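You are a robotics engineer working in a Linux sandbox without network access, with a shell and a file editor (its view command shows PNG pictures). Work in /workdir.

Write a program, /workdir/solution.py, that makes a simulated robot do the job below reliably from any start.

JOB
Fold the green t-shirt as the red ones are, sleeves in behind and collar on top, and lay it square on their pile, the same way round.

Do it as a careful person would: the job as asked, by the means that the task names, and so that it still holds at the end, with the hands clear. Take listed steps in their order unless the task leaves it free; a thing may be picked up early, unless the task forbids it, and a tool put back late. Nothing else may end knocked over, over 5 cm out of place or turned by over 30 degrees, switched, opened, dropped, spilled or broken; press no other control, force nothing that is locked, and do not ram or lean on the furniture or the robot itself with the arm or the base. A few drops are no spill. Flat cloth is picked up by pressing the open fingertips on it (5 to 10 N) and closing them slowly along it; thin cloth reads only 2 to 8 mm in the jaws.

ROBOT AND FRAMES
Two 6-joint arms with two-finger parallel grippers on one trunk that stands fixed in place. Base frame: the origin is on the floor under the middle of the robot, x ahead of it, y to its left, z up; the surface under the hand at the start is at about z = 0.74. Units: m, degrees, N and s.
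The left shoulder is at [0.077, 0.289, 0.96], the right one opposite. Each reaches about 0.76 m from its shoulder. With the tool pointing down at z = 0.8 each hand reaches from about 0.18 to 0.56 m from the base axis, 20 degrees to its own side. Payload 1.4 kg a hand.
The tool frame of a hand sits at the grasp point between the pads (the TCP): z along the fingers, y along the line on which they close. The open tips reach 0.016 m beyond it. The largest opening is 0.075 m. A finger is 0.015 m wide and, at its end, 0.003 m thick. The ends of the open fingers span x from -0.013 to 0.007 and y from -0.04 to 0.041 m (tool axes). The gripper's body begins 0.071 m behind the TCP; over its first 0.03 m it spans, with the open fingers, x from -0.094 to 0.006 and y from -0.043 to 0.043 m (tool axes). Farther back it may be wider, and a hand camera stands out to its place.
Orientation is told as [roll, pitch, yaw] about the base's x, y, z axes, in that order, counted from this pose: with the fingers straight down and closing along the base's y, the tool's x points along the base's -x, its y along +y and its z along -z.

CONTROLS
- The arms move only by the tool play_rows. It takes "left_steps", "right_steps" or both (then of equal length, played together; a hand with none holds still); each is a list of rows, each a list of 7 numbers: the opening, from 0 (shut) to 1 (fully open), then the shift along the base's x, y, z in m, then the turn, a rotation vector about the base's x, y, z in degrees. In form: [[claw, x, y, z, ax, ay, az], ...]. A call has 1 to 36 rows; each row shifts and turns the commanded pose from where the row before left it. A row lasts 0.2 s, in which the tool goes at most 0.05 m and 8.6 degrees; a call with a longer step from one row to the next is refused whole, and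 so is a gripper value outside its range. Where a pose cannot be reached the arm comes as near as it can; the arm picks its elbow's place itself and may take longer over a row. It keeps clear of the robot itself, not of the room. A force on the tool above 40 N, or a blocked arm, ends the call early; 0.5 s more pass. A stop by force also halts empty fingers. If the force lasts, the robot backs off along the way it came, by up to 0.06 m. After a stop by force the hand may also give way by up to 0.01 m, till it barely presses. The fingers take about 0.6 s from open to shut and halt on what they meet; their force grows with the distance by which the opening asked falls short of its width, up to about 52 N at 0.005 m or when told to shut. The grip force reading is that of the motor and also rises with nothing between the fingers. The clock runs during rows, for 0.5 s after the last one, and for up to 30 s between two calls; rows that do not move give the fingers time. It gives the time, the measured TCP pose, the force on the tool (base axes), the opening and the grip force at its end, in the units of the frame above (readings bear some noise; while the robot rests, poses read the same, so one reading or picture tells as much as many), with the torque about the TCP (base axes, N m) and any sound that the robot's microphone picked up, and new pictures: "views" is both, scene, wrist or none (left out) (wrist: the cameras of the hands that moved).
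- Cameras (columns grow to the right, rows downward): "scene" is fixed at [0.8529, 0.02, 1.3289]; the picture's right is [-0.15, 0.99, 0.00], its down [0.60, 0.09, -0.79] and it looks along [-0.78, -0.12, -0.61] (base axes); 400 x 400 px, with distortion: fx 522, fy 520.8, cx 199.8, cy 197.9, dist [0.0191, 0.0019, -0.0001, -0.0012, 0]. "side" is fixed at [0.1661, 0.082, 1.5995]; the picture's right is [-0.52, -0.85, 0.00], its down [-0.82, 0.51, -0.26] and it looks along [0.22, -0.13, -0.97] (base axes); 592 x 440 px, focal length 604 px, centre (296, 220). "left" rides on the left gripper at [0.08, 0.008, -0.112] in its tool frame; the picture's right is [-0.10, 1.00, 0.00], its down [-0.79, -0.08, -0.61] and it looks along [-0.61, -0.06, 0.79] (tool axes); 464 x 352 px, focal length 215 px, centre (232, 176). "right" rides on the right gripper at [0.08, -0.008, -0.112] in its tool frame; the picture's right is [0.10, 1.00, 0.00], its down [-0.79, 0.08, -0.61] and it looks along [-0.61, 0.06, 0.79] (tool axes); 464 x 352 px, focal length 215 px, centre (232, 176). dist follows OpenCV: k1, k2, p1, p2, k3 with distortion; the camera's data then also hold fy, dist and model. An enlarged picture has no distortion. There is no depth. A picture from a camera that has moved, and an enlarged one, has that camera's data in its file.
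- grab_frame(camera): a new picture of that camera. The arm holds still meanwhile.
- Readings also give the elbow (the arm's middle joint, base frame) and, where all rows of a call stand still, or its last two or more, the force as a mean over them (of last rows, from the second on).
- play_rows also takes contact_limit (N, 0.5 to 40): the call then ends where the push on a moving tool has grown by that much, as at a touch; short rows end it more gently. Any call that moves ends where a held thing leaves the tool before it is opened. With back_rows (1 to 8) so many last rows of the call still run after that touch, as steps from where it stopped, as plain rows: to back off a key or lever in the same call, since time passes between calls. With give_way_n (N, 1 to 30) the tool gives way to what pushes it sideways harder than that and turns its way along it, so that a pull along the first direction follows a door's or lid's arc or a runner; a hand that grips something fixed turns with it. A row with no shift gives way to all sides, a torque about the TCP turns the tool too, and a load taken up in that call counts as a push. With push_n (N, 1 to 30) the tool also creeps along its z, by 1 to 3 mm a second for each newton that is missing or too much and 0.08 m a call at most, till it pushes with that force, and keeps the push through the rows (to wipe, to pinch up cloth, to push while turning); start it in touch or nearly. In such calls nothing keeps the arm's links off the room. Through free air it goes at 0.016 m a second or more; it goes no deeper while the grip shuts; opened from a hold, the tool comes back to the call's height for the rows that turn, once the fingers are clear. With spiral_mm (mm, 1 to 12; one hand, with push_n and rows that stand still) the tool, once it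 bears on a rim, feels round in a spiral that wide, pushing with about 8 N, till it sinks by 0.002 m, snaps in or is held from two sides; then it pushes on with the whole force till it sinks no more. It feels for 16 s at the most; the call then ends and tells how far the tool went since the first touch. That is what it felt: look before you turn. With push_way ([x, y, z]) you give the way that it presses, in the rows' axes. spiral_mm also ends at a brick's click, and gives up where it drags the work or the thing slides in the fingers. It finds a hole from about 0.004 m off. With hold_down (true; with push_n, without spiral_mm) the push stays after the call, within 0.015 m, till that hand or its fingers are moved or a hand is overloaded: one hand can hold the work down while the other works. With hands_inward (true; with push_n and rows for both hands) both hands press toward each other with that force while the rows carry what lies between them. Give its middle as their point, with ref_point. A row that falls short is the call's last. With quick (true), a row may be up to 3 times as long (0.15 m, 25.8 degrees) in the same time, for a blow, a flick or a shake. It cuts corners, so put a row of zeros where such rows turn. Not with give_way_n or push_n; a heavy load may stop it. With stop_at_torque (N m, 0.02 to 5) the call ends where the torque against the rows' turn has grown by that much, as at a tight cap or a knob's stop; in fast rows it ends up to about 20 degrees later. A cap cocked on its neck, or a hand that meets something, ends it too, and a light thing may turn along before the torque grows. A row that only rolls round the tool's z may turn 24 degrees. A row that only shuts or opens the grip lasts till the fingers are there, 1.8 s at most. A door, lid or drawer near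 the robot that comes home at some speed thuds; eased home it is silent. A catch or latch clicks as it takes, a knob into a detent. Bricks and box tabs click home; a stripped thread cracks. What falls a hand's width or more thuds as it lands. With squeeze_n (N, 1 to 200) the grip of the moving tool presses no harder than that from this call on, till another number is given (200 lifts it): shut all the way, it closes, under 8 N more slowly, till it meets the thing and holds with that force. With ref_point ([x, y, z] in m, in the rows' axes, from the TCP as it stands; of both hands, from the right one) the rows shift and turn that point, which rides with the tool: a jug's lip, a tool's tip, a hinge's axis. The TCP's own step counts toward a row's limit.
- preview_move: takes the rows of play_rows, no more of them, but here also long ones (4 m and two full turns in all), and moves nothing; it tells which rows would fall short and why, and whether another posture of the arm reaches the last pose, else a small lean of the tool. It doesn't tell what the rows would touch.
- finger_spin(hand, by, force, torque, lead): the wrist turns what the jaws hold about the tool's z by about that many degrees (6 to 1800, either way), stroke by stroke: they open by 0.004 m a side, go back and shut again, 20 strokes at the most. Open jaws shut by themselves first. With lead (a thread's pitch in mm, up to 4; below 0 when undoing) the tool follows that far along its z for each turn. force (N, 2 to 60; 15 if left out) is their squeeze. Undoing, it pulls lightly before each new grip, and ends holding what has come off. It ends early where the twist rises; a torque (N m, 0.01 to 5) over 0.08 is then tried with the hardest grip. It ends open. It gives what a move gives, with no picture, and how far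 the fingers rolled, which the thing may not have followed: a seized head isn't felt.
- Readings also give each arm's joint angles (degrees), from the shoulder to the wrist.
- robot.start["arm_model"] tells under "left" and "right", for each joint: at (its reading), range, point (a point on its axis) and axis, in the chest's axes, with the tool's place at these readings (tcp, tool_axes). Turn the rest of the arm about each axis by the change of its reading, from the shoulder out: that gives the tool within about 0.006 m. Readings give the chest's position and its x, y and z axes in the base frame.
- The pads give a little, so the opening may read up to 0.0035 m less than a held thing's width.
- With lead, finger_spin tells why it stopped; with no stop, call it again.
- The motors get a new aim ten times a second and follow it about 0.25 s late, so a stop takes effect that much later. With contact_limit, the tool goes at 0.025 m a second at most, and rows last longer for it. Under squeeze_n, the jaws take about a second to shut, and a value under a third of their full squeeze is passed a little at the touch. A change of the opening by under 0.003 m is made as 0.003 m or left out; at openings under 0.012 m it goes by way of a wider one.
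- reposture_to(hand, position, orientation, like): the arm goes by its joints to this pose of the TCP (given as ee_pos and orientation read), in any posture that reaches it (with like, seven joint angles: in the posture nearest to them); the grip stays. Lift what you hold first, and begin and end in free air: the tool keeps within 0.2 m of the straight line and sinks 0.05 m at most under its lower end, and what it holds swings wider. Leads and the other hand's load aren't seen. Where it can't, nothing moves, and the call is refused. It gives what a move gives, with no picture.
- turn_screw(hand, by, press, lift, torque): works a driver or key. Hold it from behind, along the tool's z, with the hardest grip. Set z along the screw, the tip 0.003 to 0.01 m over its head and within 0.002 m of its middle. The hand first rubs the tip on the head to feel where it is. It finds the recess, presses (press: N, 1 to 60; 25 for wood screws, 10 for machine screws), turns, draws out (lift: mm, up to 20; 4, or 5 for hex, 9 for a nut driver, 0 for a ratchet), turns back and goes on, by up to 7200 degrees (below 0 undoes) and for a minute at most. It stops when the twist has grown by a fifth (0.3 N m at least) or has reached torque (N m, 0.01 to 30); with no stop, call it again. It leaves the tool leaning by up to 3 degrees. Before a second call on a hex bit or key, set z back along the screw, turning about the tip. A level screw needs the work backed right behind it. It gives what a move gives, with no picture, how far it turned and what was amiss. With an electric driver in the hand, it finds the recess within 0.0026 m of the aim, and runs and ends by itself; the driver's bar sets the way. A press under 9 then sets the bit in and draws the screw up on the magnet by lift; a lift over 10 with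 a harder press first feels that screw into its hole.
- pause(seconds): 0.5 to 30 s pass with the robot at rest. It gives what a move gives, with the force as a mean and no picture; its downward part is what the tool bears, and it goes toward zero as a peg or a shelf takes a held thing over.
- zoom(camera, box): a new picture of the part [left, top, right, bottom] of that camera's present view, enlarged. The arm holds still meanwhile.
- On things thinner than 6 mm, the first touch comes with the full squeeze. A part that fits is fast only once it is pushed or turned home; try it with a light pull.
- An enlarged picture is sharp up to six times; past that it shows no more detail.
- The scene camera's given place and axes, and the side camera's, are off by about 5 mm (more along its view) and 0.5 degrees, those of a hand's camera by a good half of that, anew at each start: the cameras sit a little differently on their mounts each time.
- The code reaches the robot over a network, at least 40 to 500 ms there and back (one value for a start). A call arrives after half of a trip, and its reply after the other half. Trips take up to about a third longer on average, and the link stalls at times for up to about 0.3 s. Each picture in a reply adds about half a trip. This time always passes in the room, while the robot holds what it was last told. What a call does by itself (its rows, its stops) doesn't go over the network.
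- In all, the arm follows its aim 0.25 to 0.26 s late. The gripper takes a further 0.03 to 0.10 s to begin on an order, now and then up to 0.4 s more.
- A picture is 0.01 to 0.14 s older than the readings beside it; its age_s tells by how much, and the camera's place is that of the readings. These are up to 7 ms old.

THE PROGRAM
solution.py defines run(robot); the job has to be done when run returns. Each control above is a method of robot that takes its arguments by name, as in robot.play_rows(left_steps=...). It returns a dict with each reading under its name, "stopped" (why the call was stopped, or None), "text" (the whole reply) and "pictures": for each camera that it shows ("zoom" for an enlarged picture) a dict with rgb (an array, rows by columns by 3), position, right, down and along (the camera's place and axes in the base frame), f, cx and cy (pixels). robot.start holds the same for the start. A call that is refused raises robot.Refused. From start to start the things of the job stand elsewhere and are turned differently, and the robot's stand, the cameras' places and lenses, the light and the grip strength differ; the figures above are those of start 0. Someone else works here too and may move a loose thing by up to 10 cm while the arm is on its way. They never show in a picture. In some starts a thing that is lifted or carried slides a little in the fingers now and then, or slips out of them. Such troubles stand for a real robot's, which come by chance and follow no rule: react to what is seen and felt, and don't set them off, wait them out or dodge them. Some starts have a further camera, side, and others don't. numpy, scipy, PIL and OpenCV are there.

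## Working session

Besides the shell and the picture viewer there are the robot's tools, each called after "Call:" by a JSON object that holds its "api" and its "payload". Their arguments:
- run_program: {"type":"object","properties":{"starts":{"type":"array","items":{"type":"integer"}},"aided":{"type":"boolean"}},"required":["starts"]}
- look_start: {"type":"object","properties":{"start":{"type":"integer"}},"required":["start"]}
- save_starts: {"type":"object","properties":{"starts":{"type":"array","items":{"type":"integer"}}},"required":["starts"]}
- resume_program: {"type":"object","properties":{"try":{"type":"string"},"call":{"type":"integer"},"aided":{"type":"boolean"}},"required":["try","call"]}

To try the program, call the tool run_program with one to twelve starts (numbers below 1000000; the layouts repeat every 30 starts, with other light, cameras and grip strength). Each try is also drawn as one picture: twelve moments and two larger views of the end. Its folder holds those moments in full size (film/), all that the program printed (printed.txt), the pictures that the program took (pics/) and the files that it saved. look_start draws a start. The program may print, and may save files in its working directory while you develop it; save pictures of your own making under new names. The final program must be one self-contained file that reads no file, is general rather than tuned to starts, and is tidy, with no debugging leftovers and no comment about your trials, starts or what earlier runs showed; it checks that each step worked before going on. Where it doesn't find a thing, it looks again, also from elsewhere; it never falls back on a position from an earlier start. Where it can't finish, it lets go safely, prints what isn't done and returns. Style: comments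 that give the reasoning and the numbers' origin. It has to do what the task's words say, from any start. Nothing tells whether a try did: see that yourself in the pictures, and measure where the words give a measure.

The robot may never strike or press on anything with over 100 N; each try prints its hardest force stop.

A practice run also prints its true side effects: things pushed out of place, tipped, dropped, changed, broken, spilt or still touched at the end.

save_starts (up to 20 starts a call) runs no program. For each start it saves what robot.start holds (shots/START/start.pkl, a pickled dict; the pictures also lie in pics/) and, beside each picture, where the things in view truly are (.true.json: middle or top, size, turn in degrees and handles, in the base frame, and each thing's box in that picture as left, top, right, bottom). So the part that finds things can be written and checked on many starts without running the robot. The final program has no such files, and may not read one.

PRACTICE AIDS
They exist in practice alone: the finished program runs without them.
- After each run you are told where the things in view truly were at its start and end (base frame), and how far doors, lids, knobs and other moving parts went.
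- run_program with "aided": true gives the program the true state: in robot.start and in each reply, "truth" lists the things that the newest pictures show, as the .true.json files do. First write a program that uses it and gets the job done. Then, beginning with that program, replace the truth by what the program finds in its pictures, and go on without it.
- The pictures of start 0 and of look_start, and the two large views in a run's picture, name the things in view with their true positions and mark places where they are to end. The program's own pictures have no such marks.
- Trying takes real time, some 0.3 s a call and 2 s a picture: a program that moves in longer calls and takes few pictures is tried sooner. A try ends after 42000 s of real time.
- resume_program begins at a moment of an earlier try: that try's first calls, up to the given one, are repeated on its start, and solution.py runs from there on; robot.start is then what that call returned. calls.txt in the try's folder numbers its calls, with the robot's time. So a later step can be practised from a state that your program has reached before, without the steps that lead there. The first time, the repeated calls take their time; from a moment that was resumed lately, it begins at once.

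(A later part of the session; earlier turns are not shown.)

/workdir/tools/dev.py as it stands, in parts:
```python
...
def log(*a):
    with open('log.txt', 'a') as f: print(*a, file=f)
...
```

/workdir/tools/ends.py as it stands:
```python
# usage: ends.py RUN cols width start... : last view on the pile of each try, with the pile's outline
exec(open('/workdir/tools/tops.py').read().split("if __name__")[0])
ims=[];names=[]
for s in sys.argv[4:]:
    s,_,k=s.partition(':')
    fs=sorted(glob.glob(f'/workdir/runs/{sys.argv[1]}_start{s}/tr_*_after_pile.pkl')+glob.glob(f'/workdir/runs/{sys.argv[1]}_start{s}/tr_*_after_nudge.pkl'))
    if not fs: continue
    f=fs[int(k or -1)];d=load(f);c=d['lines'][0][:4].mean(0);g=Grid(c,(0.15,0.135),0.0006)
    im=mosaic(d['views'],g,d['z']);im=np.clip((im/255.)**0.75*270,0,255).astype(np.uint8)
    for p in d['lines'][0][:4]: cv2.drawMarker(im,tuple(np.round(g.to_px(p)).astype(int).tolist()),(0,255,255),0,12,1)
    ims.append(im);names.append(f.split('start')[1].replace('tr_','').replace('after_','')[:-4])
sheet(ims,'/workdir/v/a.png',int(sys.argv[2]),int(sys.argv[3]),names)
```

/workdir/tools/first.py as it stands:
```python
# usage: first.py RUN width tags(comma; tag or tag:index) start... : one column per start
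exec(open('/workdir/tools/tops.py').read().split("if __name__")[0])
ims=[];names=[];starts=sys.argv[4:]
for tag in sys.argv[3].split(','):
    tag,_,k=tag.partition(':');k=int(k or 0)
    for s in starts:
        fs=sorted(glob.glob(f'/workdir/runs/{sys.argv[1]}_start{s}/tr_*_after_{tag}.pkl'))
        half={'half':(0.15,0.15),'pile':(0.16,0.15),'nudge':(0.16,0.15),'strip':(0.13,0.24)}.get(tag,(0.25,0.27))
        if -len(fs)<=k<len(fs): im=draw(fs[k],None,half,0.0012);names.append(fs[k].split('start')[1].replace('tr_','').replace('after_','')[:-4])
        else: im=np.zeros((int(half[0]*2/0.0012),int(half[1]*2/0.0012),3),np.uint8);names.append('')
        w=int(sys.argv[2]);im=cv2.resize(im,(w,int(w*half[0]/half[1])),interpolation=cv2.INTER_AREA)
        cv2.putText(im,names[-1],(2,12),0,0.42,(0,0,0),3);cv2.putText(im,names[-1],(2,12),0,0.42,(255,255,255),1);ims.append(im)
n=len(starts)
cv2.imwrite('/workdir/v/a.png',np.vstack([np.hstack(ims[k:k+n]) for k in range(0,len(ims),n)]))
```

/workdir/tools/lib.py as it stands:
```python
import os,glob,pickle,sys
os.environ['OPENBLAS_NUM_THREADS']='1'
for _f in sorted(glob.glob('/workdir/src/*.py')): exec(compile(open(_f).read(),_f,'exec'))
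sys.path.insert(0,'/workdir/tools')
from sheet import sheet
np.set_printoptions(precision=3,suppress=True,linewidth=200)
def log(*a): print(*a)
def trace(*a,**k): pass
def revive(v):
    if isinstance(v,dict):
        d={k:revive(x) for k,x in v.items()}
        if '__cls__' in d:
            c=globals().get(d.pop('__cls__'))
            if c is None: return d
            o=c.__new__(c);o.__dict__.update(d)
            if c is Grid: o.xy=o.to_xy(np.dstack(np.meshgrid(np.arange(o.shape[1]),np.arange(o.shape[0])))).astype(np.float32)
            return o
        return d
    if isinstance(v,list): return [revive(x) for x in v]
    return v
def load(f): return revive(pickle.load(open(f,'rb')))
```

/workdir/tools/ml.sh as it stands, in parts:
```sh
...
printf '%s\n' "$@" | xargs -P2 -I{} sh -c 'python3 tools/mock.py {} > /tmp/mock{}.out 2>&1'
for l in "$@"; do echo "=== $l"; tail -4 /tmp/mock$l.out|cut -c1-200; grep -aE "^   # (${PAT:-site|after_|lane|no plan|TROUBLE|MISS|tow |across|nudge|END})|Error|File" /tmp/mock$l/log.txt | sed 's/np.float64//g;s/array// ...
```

```bash
cd /workdir; awk '/after_nudge/{f=1} f' runs/029_start182/log.txt | sed 's/np.float64//g;s/array//g' | cut -c1-230 | head -75
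```

```text
   # after_nudge 1 0.0377
   # box [ 0.509 -0.734] 1.2 [0.197 0.189] out 0.007 in 0.01 creases 0.0
   # lies [ 0.003 -0.007] -0.8 [0.2   0.189] askew 0.017 out 0.007 fill 1.0 chest [-0.029 -0.011] creases 0.0
   # fault isn't of the pile's size
   # lie 0.36 -1 0.038
248 [267.2|2972] play_rows r7:[ 0.571 -0.646  0.876] F[-1.8, 1.5, 0.7] w0.0301
249 [0.0|2973] grab_frame
250 [0.0|2973] grab_frame
   # hover {'right': (([0.004, 0.002]), (0.06075689957577857))} {'right': ([ 0.002, -0.003, -0.001])}
251 [271.3|3031] play_rows r15:[ 0.572 -0.652  0.795] F[2.5, -1.6, 8.5] w0.0029
   T {'own_corners': [[0.6, -0.718, 0.796], [0.597, -0.818, 0.795], [0.496, -0.701, 0.791], [0.527, -0.77, 0.796]], 'neck': [0.604, -0.718, 0.8], 'top_z': 0.824}
   # pinched {'right': (([ 0.583, -0.658,  0.79 ]), ([ 0.584, -0.656]), -19, 40.0, 0.0029)}
252 [277.2|3117] play_rows r26:[0.559 0.018 1.248] F[-6.8, -4.0, -7.0] w0.0025
   T {'own_corners': [[0.539, 0.134, 0.888], [0.58, 0.009, 0.813], [0.592, 0.025, 0.952], [0.571, 0.099, 1.11]], 'neck': [0.595, 0.005, 1.213], 'top_z': 1.274}
253 [280.2|3158] play_rows r12:[ 0.346 -0.349  0.856] F[-4.0, 1.9, 0.0] w0.0025
   T {'own_corners': [[0.413, -0.047, 0.742], [0.577, -0.078, 0.753], [0.474, -0.114, 0.765], [0.317, -0.225, 0.748]], 'neck': [0.368, -0.339, 0.786], 'top_z': 0.858}
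254 [282.7|3184] play_rows l9:[ 0.38  -0.112  1.176] F[-4.0, 2.4, -3.5] w0.0304
   T {'own_corners': [[0.413, -0.047, 0.742], [0.577, -0.078, 0.753], [0.474, -0.114, 0.765], [0.317, -0.226, 0.748]], 'neck': [0.368, -0.339, 0.786], 'top_z': 0.858}
255 [0.0|3187] grab_frame
256 [0.0|3190] grab_frame
257 [284.8|3209] play_rows l5:[0.554 0.099 1.111] F[-8.6, 0.4, -5.0] w0.0304
258 [0.0|3211] grab_frame
259 [0.0|3214] grab_frame
   # trail 2 0.0508
   # lane [ 0.32 -0.08] 0.0 {'left': 0.39, 'right': 0.39}
260 [287.4|3234] play_rows l7:[ 0.55  -0.087  0.83 ] F[-8.0, 6.1, -0.1] w0.0304
261 [0.0|3236] grab_frame
262 [0.0|3238] grab_frame
   # hover {'left': (([ 0.018, -0.   ]), (0.03936109692829037))} {'left': ([ 0.002,  0.005, -0.   ])}
263 [291.4|3282] play_rows l15:[ 0.567 -0.088  0.748] F[-0.7, -0.3, 8.9] w0.0065
   T {'own_corners': [[0.413, -0.047, 0.742], [0.577, -0.102, 0.751], [0.476, -0.114, 0.765], [0.317, -0.225, 0.748]], 'neck': [0.37, -0.338, 0.787], 'top_z': 0.858}
   # pinched {'left': (([ 0.572, -0.098,  0.747]), ([ 0.576, -0.093]), -28, 45.0, 0.0065)}
264 [294.3|3323] play_rows l11:[0.696 0.103 1.087] F[-9.7, 1.8, -5.3] w0.004 r11:[ 0.69  -0.271  1.098] F[-11.9, -1.7, -6.3] w0.0025
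   T {'own_corners': [[0.756, -0.008, 0.869], [0.702, 0.097, 1.103], [0.663, 0.001, 1.015], [0.685, -0.205, 0.947]], 'neck': [0.737, -0.228, 1.077], 'top_z': 1.119}
   # stretch 0.367 0.367 [0.004, 0.0025]
265 [295.2|3333] play_rows l1:[0.698 0.114 1.086] F[1.7, -1.7, 0.5] w0.004 r1:[ 0.691 -0.281  1.096] F[7.6, 1.2, 4.1] w0.0025
   T {'own_corners': [[0.707, -0.006, 0.859], [0.703, 0.108, 1.101], [0.66, -0.003, 1.014], [0.672, -0.203, 0.949]], 'neck': [0.73, -0.229, 1.084], 'top_z': 1.116}
   # stretch 0.397 0.387 [0.004, 0.0025]
266 [296.1|3343] play_rows l1:[0.697 0.126 1.085] F[-11.0, 1.6, -5.1] w0.004 r1:[ 0.691 -0.291  1.096] F[9.1, 1.3, 4.1] w0.0025
   T {'own_corners': [[0.711, -0.007, 0.866], [0.703, 0.12, 1.1], [0.651, -0.011, 1.02], [0.668, -0.198, 0.959]], 'neck': [0.725, -0.236, 1.092], 'top_z': 1.122}
   # stretch 0.427 0.41 [0.004, 0.0025]
267 [297.0|3354] play_rows l1:[0.696 0.134 1.088] F[5.2, -4.0, 2.0] w0.004 r1:[ 0.693 -0.3    1.096] F[-13.1, 1.4, -7.2] w0.0025
   T {'own_corners': [[0.702, -0.008, 0.875], [0.702, 0.127, 1.102], [0.652, -0.02, 1.029], [0.665, -0.195, 0.97]], 'neck': [0.724, -0.244, 1.097], 'top_z': 1.129}
   # stretch 0.457 0.427 [0.004, 0.0025]
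268 [300.2|3396] play_rows l13:[0.32  0.127 0.764] F[5.1, -1.9, 0.9] w0.0039 r13:[ 0.322 -0.296  0.769] F[5.3, 0.7, 0.5] w0.0025
   T {'own_corners': [[0.49, -0.024, 0.744], [0.323, 0.123, 0.747], [0.27, -0.021, 0.715], [0.36, -0.196, 0.746]], 'neck': [0.343, -0.251, 0.761], 'top_z': 0.783}
269 [302.3|3423] play_rows l7:[0.305 0.136 0.873] F[-1.2, 1.2, -3.4] w0.0298 r7:[ 0.299 -0.3    0.871] F[-0.6, 0.3, -3.6] w0.0304
   T {'own_corners': [[0.322, 0.001, 0.037], [0.361, 0.088, 0.002], [0.286, -0.161, 0.001], [0.192, -0.297, 0.001]], 'neck': [0.27, -0.255, 0.017], 'top_z': 0.07}
270 [304.6|3436] play_rows l8:[ 0.4   -0.022  1.111] F[-4.8, 1.8, -2.9] w0.0298 r8:[ 0.438 -0.278  1.223] F[4.3, -2.3, 5.4] w0.0304
   T {'own_corners': [[0.32, -0.001, 0.029], [0.361, 0.088, 0.002], [0.286, -0.161, 0.001], [0.191, -0.296, 0.001]], 'neck': [0.267, -0.255, 0.023], 'top_z': 0.061}
271 [0.0|3437] grab_frame
272 [0.0|3437] grab_frame
273 [0.0|3438] grab_frame
274 [0.0|3439] grab_frame
275 [307.5|3441] play_rows l4:[0.556 0.099 1.116] F[12.1, -1.3, 7.4] w0.0298 r4:[ 0.473 -0.153  1.223] F[1.8, -0.2, 1.8] w0.0304
276 [0.0|3442] grab_frame
277 [0.0|3443] grab_frame
278 [0.0|3443] grab_frame
279 [0.0|3444] grab_frame
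280 [310.4|3447] play_rows l6:[0.423 0.01  1.151] F[3.5, -0.7, 2.5] w0.0298 r6:[ 0.242 -0.337  1.137] F[-2.0, -2.8, -3.8] w0.0304
281 [0.0|3447] grab_frame
282 [0.0|3448] grab_frame
283 [0.0|3449] grab_frame
284 [0.0|3449] grab_frame
285 [313.2|3452] play_rows l6:[0.504 0.188 1.18 ] F[-1.9, 0.3, -2.4] w0.0298 r6:[ 0.436 -0.52   1.222] F[-8.1, -2.1, -6.8] w0.0304
286 [0.0|3452] grab_frame
287 [0.0|3453] grab_frame
288 [0.0|3454] grab_frame
289 [0.0|3454] grab_frame
   # after_spread 8 0.0018
   # lie 0.1 28 0.002
   # TROUBLE the shirt lies out of reach
290 [315.5|3457] play_rows l3:[0.503 0.189 1.188] F[-8.3, -1.3, -9.5] w0.0449 r3:[ 0.439 -0.52   1.229] F[-4.9, -0.4, -5.4] w0.0454
291 [316.7|3459] play_rows l3:[0.503 0.189 1.188] F[-2.0, 0.3, -1.7] w0.0449 r3:[ 0.439 -0.52   1.229] F[-3.1, -0.4, -1.9] w0.0454
292 [318.1|3461] reposture_to
```

```bash
cd /workdir; grep -aE "^   # (room|site)" runs/029_start182/log.txt | sed 's/np.float64//g;s/array//g' | cut -c1-330; ls runs/029_start182/film runs/029_start182/pics | head -40; python3 tools/tops.py v/b.png 4 330 runs/029_start182/tr_259_trail.pkl runs/029_start182/tr_104_trail.pkl runs/029_start182/tr_124_after_spread.pkl runs/029_start182/tr_144_after_hem.pkl; python3 tools/ends.py 029 5 300 180:0 180 183 192 181 187 202 182 188 209:0 209:1 209:2 209:3 196 250
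```

```text
   # room 1461 {'left': ([-0.016,  0.004,  0.009]), 'right': ([-0.008,  0.002,  0.005])} {'centre': ([ 0.692, -0.376]), 'yaw': (0.0), 'size': ([0.8 , 1.12])} {'centre': ([ 0.504, -0.722]), 'yaw': 0.0, 'size': ([0.204, 0.192])}
   # site spread [ 0.32 -0.08] 0.0 0.0
   # site hem [0.358 0.05 ] -10.0 0.008
   # site side [ 0.295 -0.08 ] 0.0 0.0
   # site over [ 0.32 -0.08] 0.0 0.0
runs/029_start182/film:
00_0s.png
01_23s.png
02_36s.png
03_71s.png
04_102s.png
05_124s.png
06_156s.png
07_183s.png
08_216s.png
09_271s.png
10_322s.png
11_377s.png

runs/029_start182/pics:
000_left.json
000_left.png
000_right.json
000_right.png
000_scene.json
000_scene.png
000_side.json
000_side.png
004_left.json
004_left.png
005_left.json
005_left.png
006_right.json
006_right.png
007_right.json
007_right.png
010_left.json
010_left.png
011_left.json
011_left.png
012_right.json
012_right.png
013_right.json
013_right.png
015_left.json
```

View /workdir/runs/029_start182/film.png

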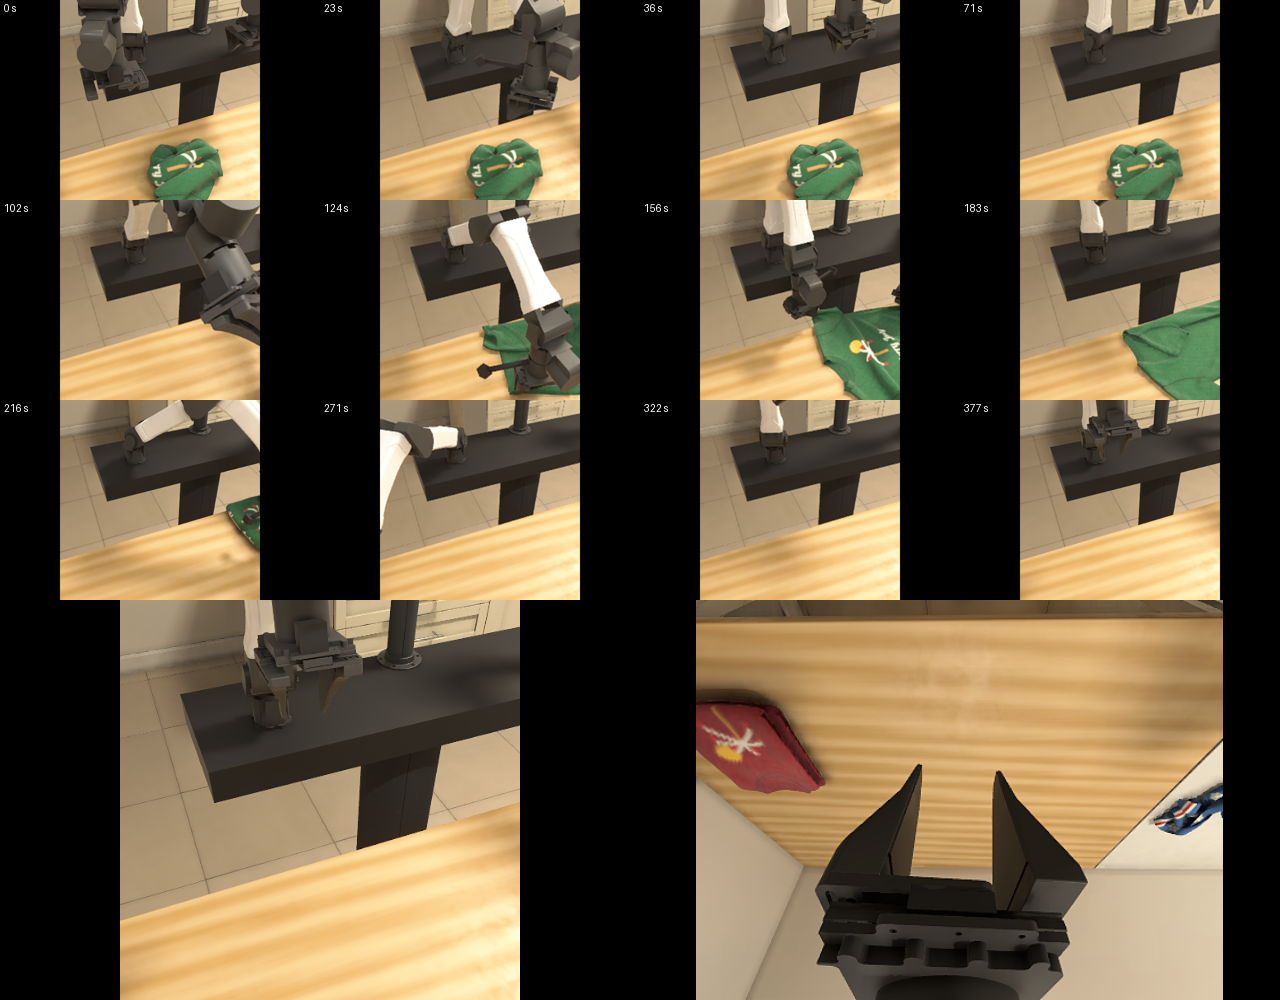

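View /workdir/v/a.png

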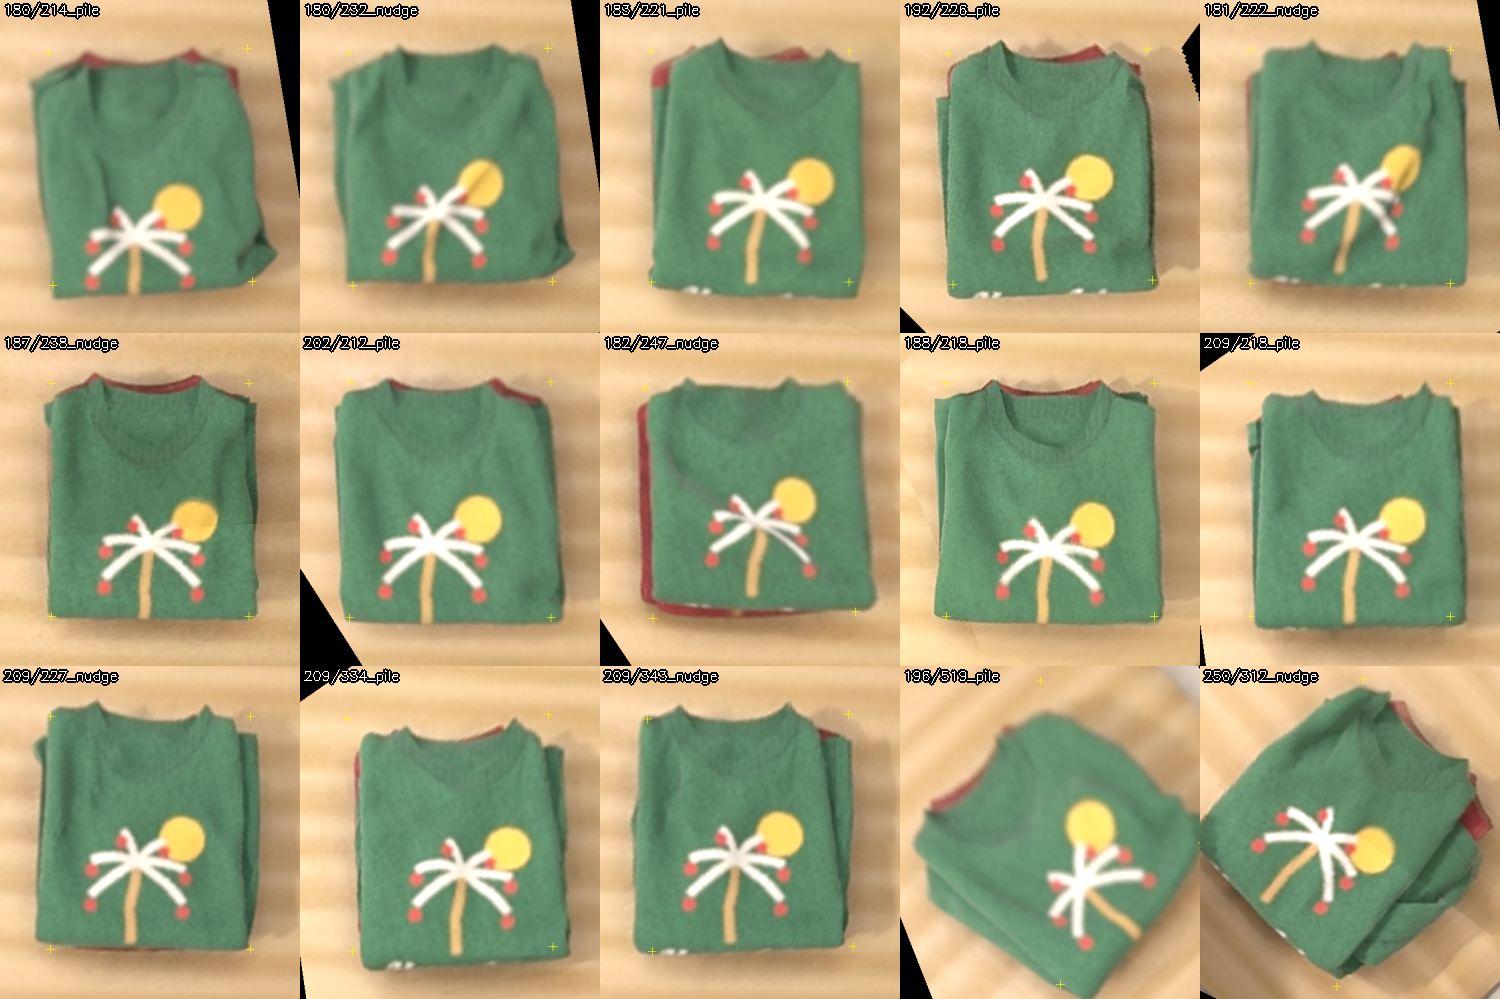

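```bash
cd /workdir; python3 tools/first.py 029 200 side,over,strip,half 180 183 192 181 187 202 182 188 209; for s in 180 183 192 181 187 202 182 188 209; do echo "== $s"; awk '/# after_strip/{f=1} /# after_pile/{if(f)exit} f' runs/029_start$s/log.txt | grep -aE "^   # (box|folded|pinched)" | sed 's/np.float64//g;s/array//g' | head -4| cut -c1-220; done
```

```text
== 180
   # box [0.344 0.013] -88.7 [0.412 0.179] out 0.011 in 0.02 creases 5.9
   # pinched {'left': (([ 0.278, -0.183,  0.749]), ([ 0.272, -0.182]), -89, 30.0, 0.0032), 'right': (([ 0.415, -0.179,  0.745]), ([ 0.419, -0.174]), 106, 30.0, 0.0019)}
   # folded {'left': (([0.257, 0.169, 0.789]), ([0.254, 0.174, 0.785]), 0.0032), 'right': (([0.395, 0.175, 0.785]), ([0.399, 0.177, 0.785]), 0.0019)}
   # box [0.332 0.137] 79.4 [0.185 0.191] out 0.014 in 0.012 creases 17.7
== 183
   # box [0.351 0.027] -89.7 [0.421 0.181] out 0.012 in 0.012 creases 2.6
   # pinched {'left': (([ 0.422, -0.181,  0.747]), ([ 0.426, -0.182]), -90, 36.0, 0.0022), 'right': (([ 0.291, -0.175,  0.747]), ([ 0.281, -0.176]), 75, 30.0, 0.0025)}
   # folded {'left': (([0.41 , 0.202, 0.788]), ([0.41 , 0.208, 0.785]), 0.0022), 'right': (([0.271, 0.199, 0.789]), ([0.265, 0.203, 0.785]), 0.0022)}
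   # box [0.35  0.152] 92.0 [0.19  0.184] out 0.007 in 0.008 creases 20.2
== 192
   # box [0.348 0.038] -89.1 [0.424 0.176] out 0.011 in 0.015 creases 1.2
   # pinched {'left': (([ 0.42 , -0.163,  0.747]), ([ 0.424, -0.166]), -89, 34.0, 0.0023), 'right': (([ 0.291, -0.164,  0.746]), ([ 0.277, -0.166]), 91, 30.0, 0.0026)}
   # folded {'left': (([0.399, 0.209, 0.784]), ([0.402, 0.214, 0.785]), 0.0022), 'right': (([0.266, 0.211, 0.788]), ([0.261, 0.214, 0.785]), 0.0025)}
   # box [0.347 0.164] 91.7 [0.184 0.184] out 0.008 in 0.008 creases 18.2
== 181
   # box [ 0.354 -0.001] -86.7 [0.418 0.184] out 0.007 in 0.016 creases 0.0
   # pinched {'left': (([ 0.289, -0.209,  0.748]), ([ 0.286, -0.207]), -87, 30.0, 0.003), 'right': (([ 0.431, -0.196,  0.747]), ([ 0.438, -0.194]), 93, 30.0, 0.0023)}
   # folded {'left': (([0.261, 0.15 , 0.789]), ([0.254, 0.153, 0.785]), 0.003), 'right': (([0.399, 0.147, 0.784]), ([0.409, 0.154, 0.785]), 0.0023)}
   # box [0.342 0.116] 90.3 [0.18  0.196] out 0.005 in 0.009 creases 13.5
== 187
   # box [0.348 0.   ] -89.3 [0.423 0.174] out 0.009 in 0.01 creases 6.1
   # pinched {'left': (([ 0.283, -0.205,  0.75 ]), ([ 0.277, -0.201]), -89, 30.0, 0.003), 'right': (([ 0.421, -0.2  ,  0.745]), ([ 0.426, -0.196]), 91, 30.0, 0.0019)}
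   # folded {'left': (([0.269, 0.157, 0.789]), ([0.26 , 0.16 , 0.785]), 0.003), 'right': (([0.403, 0.152, 0.784]), ([0.407, 0.156, 0.785]), 0.0019)}
   # box [0.339 0.128] 81.7 [0.19  0.184] out 0.004 in 0.008 creases 14.4
== 202
   # box [ 0.355 -0.009] -89.1 [0.417 0.186] out 0.008 in 0.017 creases 1.0
   # pinched {'left': (([ 0.286, -0.217,  0.748]), ([ 0.278, -0.213]), -89, 30.0, 0.0029), 'right': (([ 0.424, -0.204,  0.747]), ([ 0.429, -0.203]), 91, 30.0, 0.0022)}
   # folded {'left': (([0.27 , 0.141, 0.787]), ([0.261, 0.148, 0.785]), 0.0029), 'right': (([0.406, 0.132, 0.788]), ([0.416, 0.14 , 0.785]), 0.0022)}
   # box [0.353 0.107] 90.1 [0.186 0.197] out 0.003 in 0.011 creases 15.6
== 182
   # box [ 0.397 -0.078] -88.8 [0.418 0.175] out 0.011 in 0.011 creases 8.9
   # pinched {'left': (([ 0.336, -0.291,  0.75 ]), ([ 0.326, -0.291]), -74, 40.0, 0.0025), 'right': (([ 0.465, -0.273,  0.745]), ([ 0.471, -0.274]), 76, 36.0, 0.0024)}
   # folded {'left': (([0.317, 0.053, 0.787]), ([0.309, 0.066, 0.785]), 0.0025), 'right': (([0.443, 0.065, 0.784]), ([0.451, 0.067, 0.785]), 0.0024)}
   # box [0.391 0.033] 90.1 [0.196 0.188] out 0.005 in 0.012 creases 9.4
== 188
   # box [ 0.358 -0.046] -87.1 [0.425 0.188] out 0.008 in 0.012 creases 0.5
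   # pinched {'left': (([ 0.293, -0.253,  0.75 ]), ([ 0.288, -0.247]), -87, 30.0, 0.0034), 'right': (([ 0.44 , -0.243,  0.747]), ([ 0.445, -0.242]), 93, 30.0, 0.0018)}
   # folded {'left': (([0.261, 0.087, 0.787]), ([0.258, 0.091, 0.785]), 0.0032), 'right': (([0.413, 0.091, 0.786]), ([0.415, 0.098, 0.785]), 0.0018)}
   # box [0.344 0.073] 86.5 [0.192 0.197] out 0.007 in 0.007 creases 0.7
== 209
   # box [0.35  0.032] -88.5 [0.422 0.183] out 0.01 in 0.017 creases 7.4
   # pinched {'left': (([ 0.284, -0.175,  0.75 ]), ([ 0.278, -0.172]), -89, 30.0, 0.0029), 'right': (([ 0.422, -0.167,  0.746]), ([ 0.428, -0.168]), 91, 30.0, 0.0024)}
   # folded {'left': (([0.266, 0.173, 0.788]), ([0.259, 0.176, 0.785]), 0.0029), 'right': (([0.4  , 0.171, 0.786]), ([0.409, 0.177, 0.785]), 0.0022)}
   # box [0.346 0.147] 90.6 [0.188 0.189] out 0.008 in 0.008 creases 14.6
```

View /workdir/v/a.png

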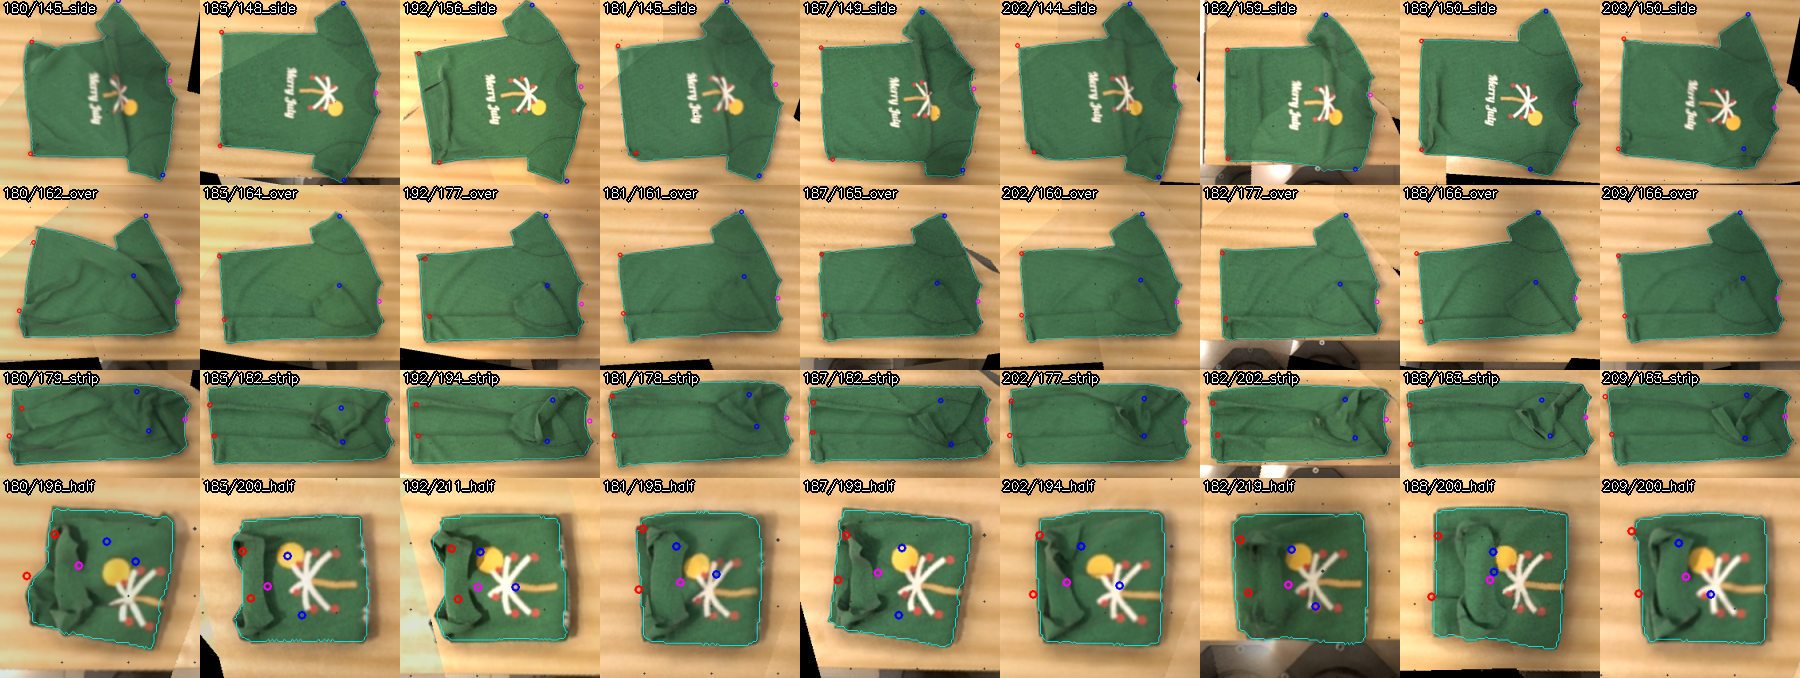

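```bash
cd /workdir; cat > /tmp/t70.py <<'EOF'
exec(open('/workdir/tools/tops.py').read().split("if __name__")[0])
for s in sys.argv[2:]:
    fs=sorted(glob.glob(f'/workdir/runs/{sys.argv[1]}_start{s}/tr_*_after_*.pkl'))
    for k,f in enumerate(fs):
        if 'after_half' in f and k+1<len(fs):
            a,b,c=(load(x)['truth'] for x in fs[k-1:k+2])
            A,B,Cc=(np.array(t['own_corners'])[:2,:2] for t in (a,b,c))
            print(s,'hem slide',(B-A).round(3).tolist(),'| pile: neck-hem',(np.array(c['neck'])[:2]-Cc.mean(0)).round(3),{k:v for k,v in c.items() if k not in('own_corners','neck','box','name')})
EOF
python3 /tmp/t70.py 029 180 183 192 181 187 202 182 188 209 | cut -c1-330; python3 tools/tops.py v/b.png 4 380 runs/029_start182/tr_259_trail.pkl runs/029_start182/tr_104_trail.pkl runs/029_start182/tr_124_after_spread.pkl runs/029_start182/tr_144_after_hem.pkl runs/029_start180/tr_*_trail.pkl runs/029_start209/tr_*_trail.pkl
```

```text
180 hem slide [[0.016, 0.024], [0.013, 0.012]] | pile: neck-hem [ 0.008 -0.005] {'centre': [0.381, -0.436, 0.795], 'corners': [[0.285, -0.342, 0.788], [0.317, -0.541, 0.789], [0.498, -0.5, 0.789], [0.487, -0.32, 0.78]], 'top_z': 0.822, 'lies_open': 0.28}
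183 hem slide [[-0.001, -0.002], [-0.005, -0.002]] | pile: neck-hem [ 0.028 -0.002] {'centre': [0.387, -0.437, 0.793], 'corners': [[0.297, -0.342, 0.797], [0.288, -0.524, 0.798], [0.497, -0.528, 0.802], [0.501, -0.361, 0.784]], 'top_z': 0.815, 'lies_open': 0.28}
192 hem slide [[-0.003, -0.001], [-0.003, 0.004]] | pile: neck-hem [0.037 0.004] {'centre': [0.387, -0.429, 0.793], 'corners': [[0.291, -0.338, 0.792], [0.298, -0.527, 0.798], [0.508, -0.489, 0.792], [0.495, -0.344, 0.782]], 'top_z': 0.818, 'lies_open': 0.28}
181 hem slide [[0.005, 0.004], [0.001, -0.006]] | pile: neck-hem [0.024 0.021] {'centre': [0.342, -0.483, 0.793], 'corners': [[0.238, -0.572, 0.797], [0.428, -0.582, 0.791], [0.458, -0.4, 0.795], [0.257, -0.385, 0.782]], 'top_z': 0.818, 'lies_open': 0.28}
187 hem slide [[0.007, 0.012], [0.003, 0.002]] | pile: neck-hem [0.004 0.014] {'centre': [0.384, -0.546, 0.793], 'corners': [[0.287, -0.625, 0.802], [0.474, -0.65, 0.78], [0.493, -0.463, 0.792], [0.306, -0.447, 0.797]], 'top_z': 0.819, 'lies_open': 0.26}
202 hem slide [[0.002, 0.004], [0.007, -0.002]] | pile: neck-hem [0.017 0.028] {'centre': [0.341, -0.478, 0.793], 'corners': [[0.247, -0.384, 0.787], [0.246, -0.578, 0.79], [0.443, -0.567, 0.785], [0.441, -0.376, 0.788]], 'top_z': 0.818, 'lies_open': 0.29}
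182 hem slide [[-0.002, -0.003], [0.001, -0.002]] | pile: neck-hem [0.008 0.029] {'centre': [0.501, -0.749, 0.793], 'corners': [[0.397, -0.828, 0.797], [0.6, -0.847, 0.773], [0.605, -0.665, 0.791], [0.422, -0.644, 0.796]], 'top_z': 0.819, 'lies_open': 0.27}
188 hem slide [[0.005, 0.01], [0.001, -0.002]] | pile: neck-hem [-0.005  0.01 ] {'centre': [0.394, -0.673, 0.793], 'corners': [[0.303, -0.573, 0.791], [0.304, -0.779, 0.788], [0.501, -0.762, 0.793], [0.498, -0.571, 0.785]], 'top_z': 0.819, 'lies_open': 0.28}
209 hem slide [[0.001, 0.002], [0.003, -0.003]] | pile: neck-hem [0.009 0.006] {'centre': [0.391, -0.435, 0.793], 'corners': [[0.296, -0.342, 0.793], [0.301, -0.534, 0.788], [0.493, -0.527, 0.795], [0.497, -0.35, 0.799]], 'top_z': 0.814, 'lies_open': 0.28}
209 hem slide [[0.001, 0.007], [0.003, 0.0]] | pile: neck-hem [0.021 0.024] {'centre': [0.384, -0.435, 0.794], 'corners': [[0.29, -0.347, 0.792], [0.3, -0.536, 0.791], [0.486, -0.532, 0.785], [0.49, -0.347, 0.796]], 'top_z': 0.815, 'lies_open': 0.28}
```

View /workdir/v/b.png

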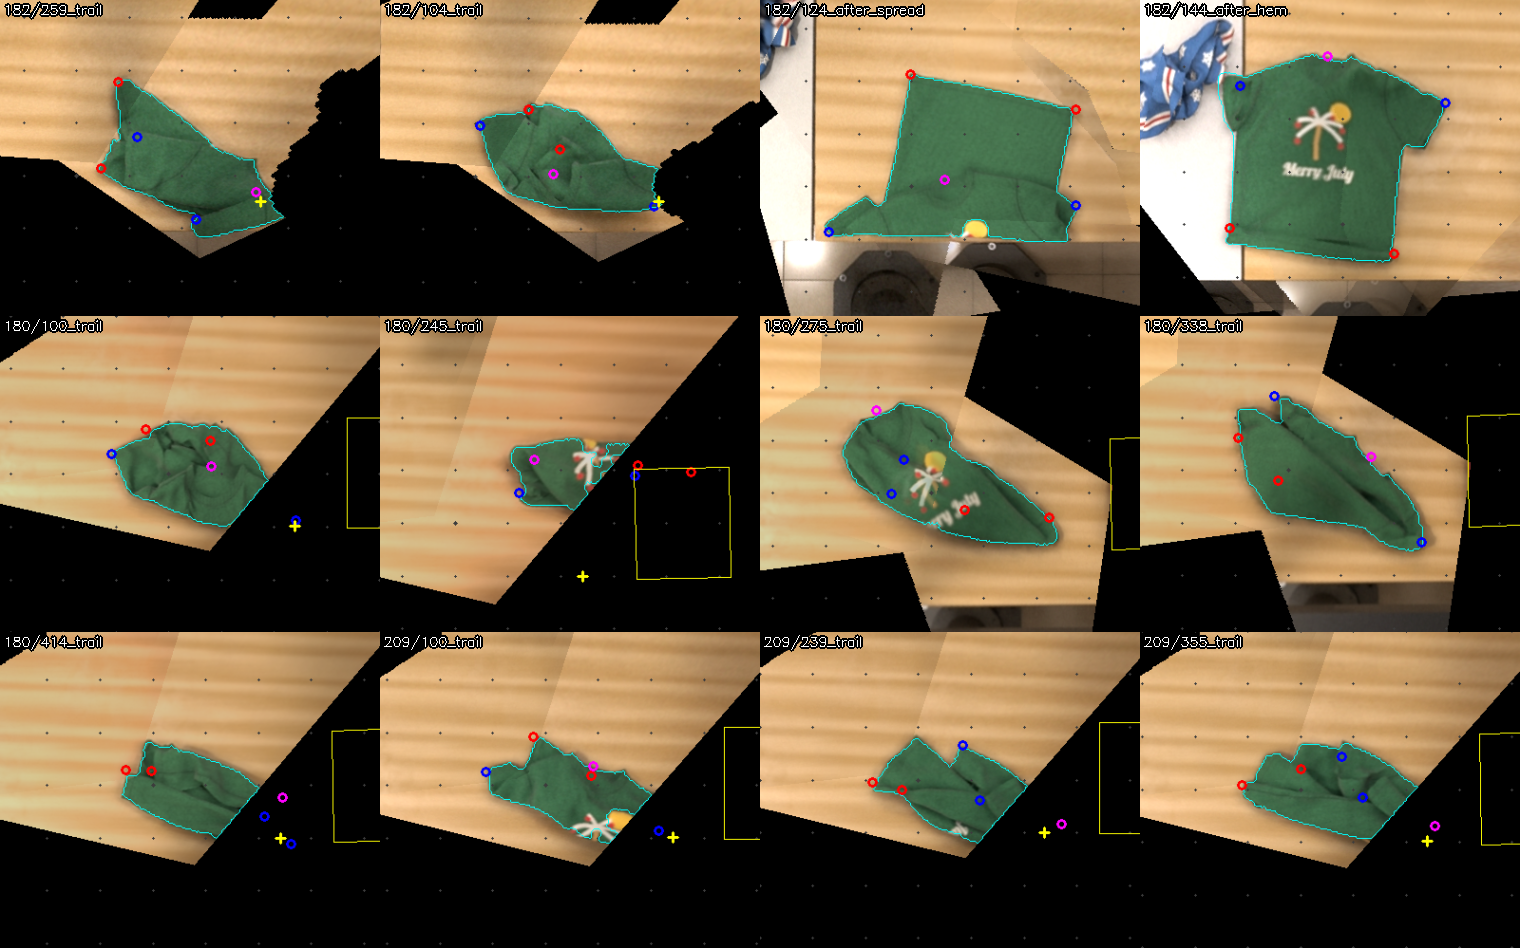

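```bash
cd /workdir; cat > /tmp/t71.py <<'EOF'
import re,glob,sys,numpy as np
rows=[]
for d in sorted(sum((glob.glob(f'/workdir/runs/{r}_start*') for r in ('026','027','028','029')),[])):
    L=[l.replace('np.float64','').replace('array','') for l in open(d+'/log.txt',errors='ignore') if l.startswith('   # ')]
    box=pile=tow=None;w=None
    for l in L:
        n=[float(x) for x in re.findall(r'-?\d+\.?\d*',l)]
        if l.startswith('   # box'): box=n
        if l.startswith('   # pile'): pile=n
        if l.startswith('   # tow'): tow=n;tb=box;tp=pile
        if l.startswith('   # pinched') and tow and w is None: w=n[-1];tilt=n[-2];hy=n[-3]
        if l.startswith('   # lies') and tow:
            s=int(d.split('start')[1]);st=(0.2,0.17,0.14,0.11,0.08,0.04)[tow[:6].index(tow[6])]
            rows.append((tp[1],f"{d[-12:].split('/')[-1]:14s} L{s%30:2d} pile {tp[0]:.2f} {tp[1]:.2f} {tp[2]:4.0f} from {tb[0]:.2f} {tb[1]:5.2f} {tb[2]:5.1f} W {tb[4]:.3f} straight {st:.2f} steer {tow[7]:.0f} far {tow[8]:.2f} w {w:.4f} hy {hy:4.0f} -> u {n[0]:6.3f} v {n[1]:6.3f} yaw {n[2]:5.1f} L {n[3]:.3f} W {n[4]:.3f}"));tow=None;w=None
for _,r in sorted(rows,key=lambda r:(round(r[0],1),r[1].split('pile')[1][:5])): print(r)
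EOF
python3 /tmp/t71.py
```

```text
Traceback (most recent call last):
  File "/tmp/t71.py", line 14, in <module>
    rows.append((tp[1],f"{d[-12:].split('/')[-1]:14s} L{s%30:2d} pile {tp[0]:.2f} {tp[1]:.2f} {tp[2]:4.0f} from {tb[0]:.2f} {tb[1]:5.2f} {tb[2]:5.1f} W {tb[4]:.3f} straight {st:.2f} steer {tow[7]:.0f} far {tow[8]:.2f} w {w:.4f} hy {hy:4.0f} -> u {n[0]:6.3f} v {n[1]:6.3f} yaw {n[2]:5.1f} L {n[3]:.3f} W {n[4]:.3f}"));tow=None;w=None
                                                                                                                                                                                                              ~~~^^^
IndexError: list index out of range
```

```bash
cd /workdir; sed -i "s/if l.startswith('   # tow'): tow=n;tb=box;tp=pile/if l.startswith('   # tow'): tow=n+[0];tb=box;tp=pile/" /tmp/t71.py; python3 /tmp/t71.py | sed 's/_start/:/'
```

```text
026:124   L 4 pile 0.36 -0.68    1 from 0.35  0.08  88.9 W 0.186 straight 0.20 steer 1 far 0.00 w 0.0090 hy   -1 -> u  0.009 v -0.018 yaw  -9.4 L 0.210 W 0.189
026:128   L 8 pile 0.40 -0.68    0 from 0.36  0.08  91.8 W 0.188 straight 0.20 steer 1 far 0.00 w 0.0074 hy    2 -> u  0.005 v  0.002 yaw   3.1 L 0.214 W 0.192
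029:188   L 8 pile 0.40 -0.68    0 from 0.34  0.07  86.5 W 0.197 straight 0.20 steer 24 far 0.62 w 0.0076 hy   -3 -> u -0.005 v  0.002 yaw   0.4 L 0.207 W 0.196
027:147   L27 pile 0.45 -0.72    1 from 0.36  0.01  89.1 W 0.192 straight 0.20 steer 28 far 0.67 w 0.0070 hy   -1 -> u -0.001 v -0.008 yaw  -4.0 L 0.220 W 0.190
026:122   L 2 pile 0.50 -0.72    1 from 0.39  0.03  90.7 W 0.179 straight 0.08 steer 1 far 0.00 w 0.0088 hy    1 -> u  0.012 v -0.020 yaw  -6.4 L 0.209 W 0.182
027:152   L 2 pile 0.50 -0.73    1 from 0.39  0.03  86.0 W 0.190 straight 0.11 steer 24 far 0.68 w 0.0073 hy   -4 -> u  0.006 v -0.019 yaw  -7.6 L 0.213 W 0.188
029:182   L 2 pile 0.51 -0.73    2 from 0.39  0.03  90.1 W 0.188 straight 0.11 steer 22 far 0.68 w 0.0069 hy    0 -> u  0.003 v -0.020 yaw  -7.1 L 0.205 W 0.184
029:250   L10 pile 0.12 -0.59  -45 from 0.50 -0.06  57.2 W 0.196 straight 0.20 steer 28 far 0.52 w 0.0062 hy  -33 -> u  0.000 v -0.010 yaw  -7.8 L 0.215 W 0.200
026:125   L 5 pile 0.36 -0.58    0 from 0.35  0.10  90.2 W 0.187 straight 0.20 steer 1 far 0.00 w 0.0083 hy    0 -> u  0.010 v -0.012 yaw  -5.0 L 0.221 W 0.186
026:138   L18 pile 0.36 -0.58    0 from 0.35  0.10  92.9 W 0.185 straight 0.20 steer 1 far 0.00 w 0.0081 hy    3 -> u  0.008 v -0.008 yaw  -1.7 L 0.221 W 0.190
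028:155   L 5 pile 0.36 -0.58    2 from 0.34  0.11  91.4 W 0.186 straight 0.20 steer 25 far 0.54 w 0.0076 hy    1 -> u  0.003 v  0.004 yaw   1.9 L 0.214 W 0.186
026:137   L17 pile 0.46 -0.57    1 from 0.35  0.10  90.6 W 0.189 straight 0.20 steer 1 far 0.00 w 0.0074 hy    1 -> u  0.011 v -0.014 yaw  -1.7 L 0.212 W 0.186
026:129   L 9 pile 0.35 -0.48    1 from 0.36  0.10  91.6 W 0.189 straight 0.20 steer 1 far 0.00 w 0.0078 hy    2 -> u -0.001 v -0.009 yaw  -6.3 L 0.212 W 0.190
027:159   L 9 pile 0.35 -0.48    1 from 0.35  0.10  92.7 W 0.193 straight 0.20 steer 29 far 0.54 w 0.0071 hy    3 -> u  0.004 v  0.000 yaw   0.2 L 0.216 W 0.194
028:151   L 1 pile 0.35 -0.48    0 from 0.35  0.09  91.0 W 0.189 straight 0.20 steer 31 far 0.54 w 0.0076 hy    1 -> u  0.004 v -0.007 yaw  -3.2 L 0.222 W 0.186
028:151   L 1 pile 0.35 -0.48    2 from 0.34  0.10  89.8 W 0.194 straight 0.20 steer 27 far 0.51 w 0.0073 hy    0 -> u  0.007 v -0.003 yaw   1.3 L 0.223 W 0.193
029:181   L 1 pile 0.35 -0.48    0 from 0.34  0.12  90.3 W 0.196 straight 0.20 steer 28 far 0.54 w 0.0073 hy    0 -> u -0.003 v -0.006 yaw  -4.4 L 0.210 W 0.193
029:202   L22 pile 0.35 -0.48    0 from 0.35  0.11  90.1 W 0.197 straight 0.20 steer 28 far 0.54 w 0.0070 hy    0 -> u -0.004 v  0.002 yaw   0.5 L 0.211 W 0.193
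028:146   L26 pile 0.36 -0.53    1 from 0.34  0.11  92.4 W 0.190 straight 0.20 steer 27 far 0.54 w 0.0082 hy    2 -> u  0.007 v  0.001 yaw   0.4 L 0.213 W 0.193
029:187   L 7 pile 0.40 -0.53    0 from 0.34  0.13  81.7 W 0.184 straight 0.20 steer 33 far 0.59 w 0.0081 hy   -8 -> u -0.008 v -0.018 yaw  -7.0 L 0.203 W 0.180
026:123   L 3 pile 0.40 -0.43    0 from 0.35  0.13  92.0 W 0.194 straight 0.20 steer 1 far 0.00 w 0.0078 hy    2 -> u  0.003 v  0.002 yaw   1.4 L 0.215 W 0.189
026:132   L12 pile 0.40 -0.41    8 from 0.36  0.13  92.2 W 0.197 straight 0.20 steer 1 far 0.00 w 0.0073 hy    2 -> u  0.004 v  0.001 yaw  -0.9 L 0.218 W 0.199
026:135   L15 pile 0.40 -0.43    2 from 0.35  0.13  92.9 W 0.181 straight 0.17 steer 1 far 0.00 w 0.0078 hy    3 -> u  0.001 v -0.007 yaw  -0.9 L 0.212 W 0.183
027:60    L 0 pile 0.40 -0.43    0 from 0.34  0.13  94.2 W 0.189 straight 0.20 steer 33 far 0.59 w 0.0077 hy    4 -> u -0.006 v  0.006 yaw   6.7 L 0.204 W 0.197
028:153   L 3 pile 0.40 -0.43    1 from 0.34  0.13  94.4 W 0.187 straight 0.17 steer 32 far 0.57 w 0.0072 hy    4 -> u -0.001 v -0.005 yaw  -1.2 L 0.207 W 0.189
029:180   L 0 pile 0.40 -0.43    1 from 0.33  0.14  79.4 W 0.191 straight 0.20 steer 39 far 0.58 w 0.0084 hy  -11 -> u -0.009 v  0.002 yaw   5.7 L 0.204 W 0.189
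029:183   L 3 pile 0.40 -0.43    0 from 0.35  0.15  92.0 W 0.184 straight 0.20 steer 31 far 0.57 w 0.0079 hy    2 -> u -0.004 v -0.007 yaw  -1.4 L 0.220 W 0.183
029:209   L29 pile 0.40 -0.43    0 from 0.35  0.15  90.6 W 0.189 straight 0.20 steer 35 far 0.59 w 0.0070 hy    1 -> u -0.010 v -0.007 yaw   1.8 L 0.208 W 0.188
029:209   L29 pile 0.40 -0.43    1 from 0.34  0.15  91.8 W 0.188 straight 0.20 steer 35 far 0.59 w 0.0072 hy    2 -> u -0.012 v -0.010 yaw  -0.2 L 0.211 W 0.185
026:132   L12 pile 0.41 -0.42    2 from 0.36  0.11  88.8 W 0.197 straight 0.14 steer 1 far 0.00 w 0.0059 hy   -1 -> u -0.000 v -0.011 yaw  -8.3 L 0.205 W 0.187
026:141   L21 pile 0.41 -0.42    0 from 0.35  0.13  93.1 W 0.185 straight 0.20 steer 1 far 0.00 w 0.0073 hy    3 -> u  0.000 v -0.002 yaw   3.9 L 0.211 W 0.191
026:149   L29 pile 0.41 -0.43    0 from 0.35  0.13  93.1 W 0.184 straight 0.20 steer 1 far 0.00 w 0.0086 hy    3 -> u  0.002 v -0.018 yaw  -5.1 L 0.211 W 0.185
028:144   L24 pile 0.41 -0.43    1 from 0.35  0.12  92.3 W 0.188 straight 0.20 steer 30 far 0.55 w 0.0078 hy    2 -> u  0.001 v -0.003 yaw   2.8 L 0.222 W 0.189
028:150   L 0 pile 0.41 -0.43    2 from 0.34  0.11  90.5 W 0.180 straight 0.20 steer 40 far 0.60 w 0.0068 hy    1 -> u  0.002 v -0.002 yaw   1.5 L 0.215 W 0.189
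028:162   L12 pile 0.41 -0.42    0 from 0.35  0.14  95.3 W 0.188 straight 0.20 steer 34 far 0.59 w 0.0078 hy    5 -> u -0.002 v -0.003 yaw   0.9 L 0.207 W 0.194
029:192   L12 pile 0.41 -0.42    1 from 0.35  0.16  91.7 W 0.184 straight 0.20 steer 34 far 0.60 w 0.0086 hy    2 -> u -0.003 v  0.003 yaw  -0.1 L 0.218 W 0.183
027:76    L16 pile 0.72 -0.09   46 from 0.48  0.20  64.5 W 0.219 straight 0.04 steer 40 far 0.74 w 0.0070 hy    9 -> u -0.015 v  0.007 yaw   4.5 L 0.209 W 0.210
028:136   L16 pile 0.72 -0.09   47 from 0.47  0.20  73.8 W 0.190 straight 0.04 steer 45 far 0.75 w 0.0081 hy   11 -> u -0.014 v  0.009 yaw   9.5 L 0.229 W 0.188
029:196   L16 pile 0.72 -0.09   45 from 0.44  0.23  72.0 W 0.192 straight 0.11 steer 49 far 0.75 w 0.0050 hy    8 -> u -0.014 v  0.006 yaw   7.6 L 0.211 W 0.201
027:106   L16 pile 0.73 -0.08   45 from 0.47  0.20  70.1 W 0.202 straight 0.04 steer 45 far 0.75 w 0.0042 hy   10 -> u -0.010 v  0.000 yaw   3.2 L 0.213 W 0.209
```

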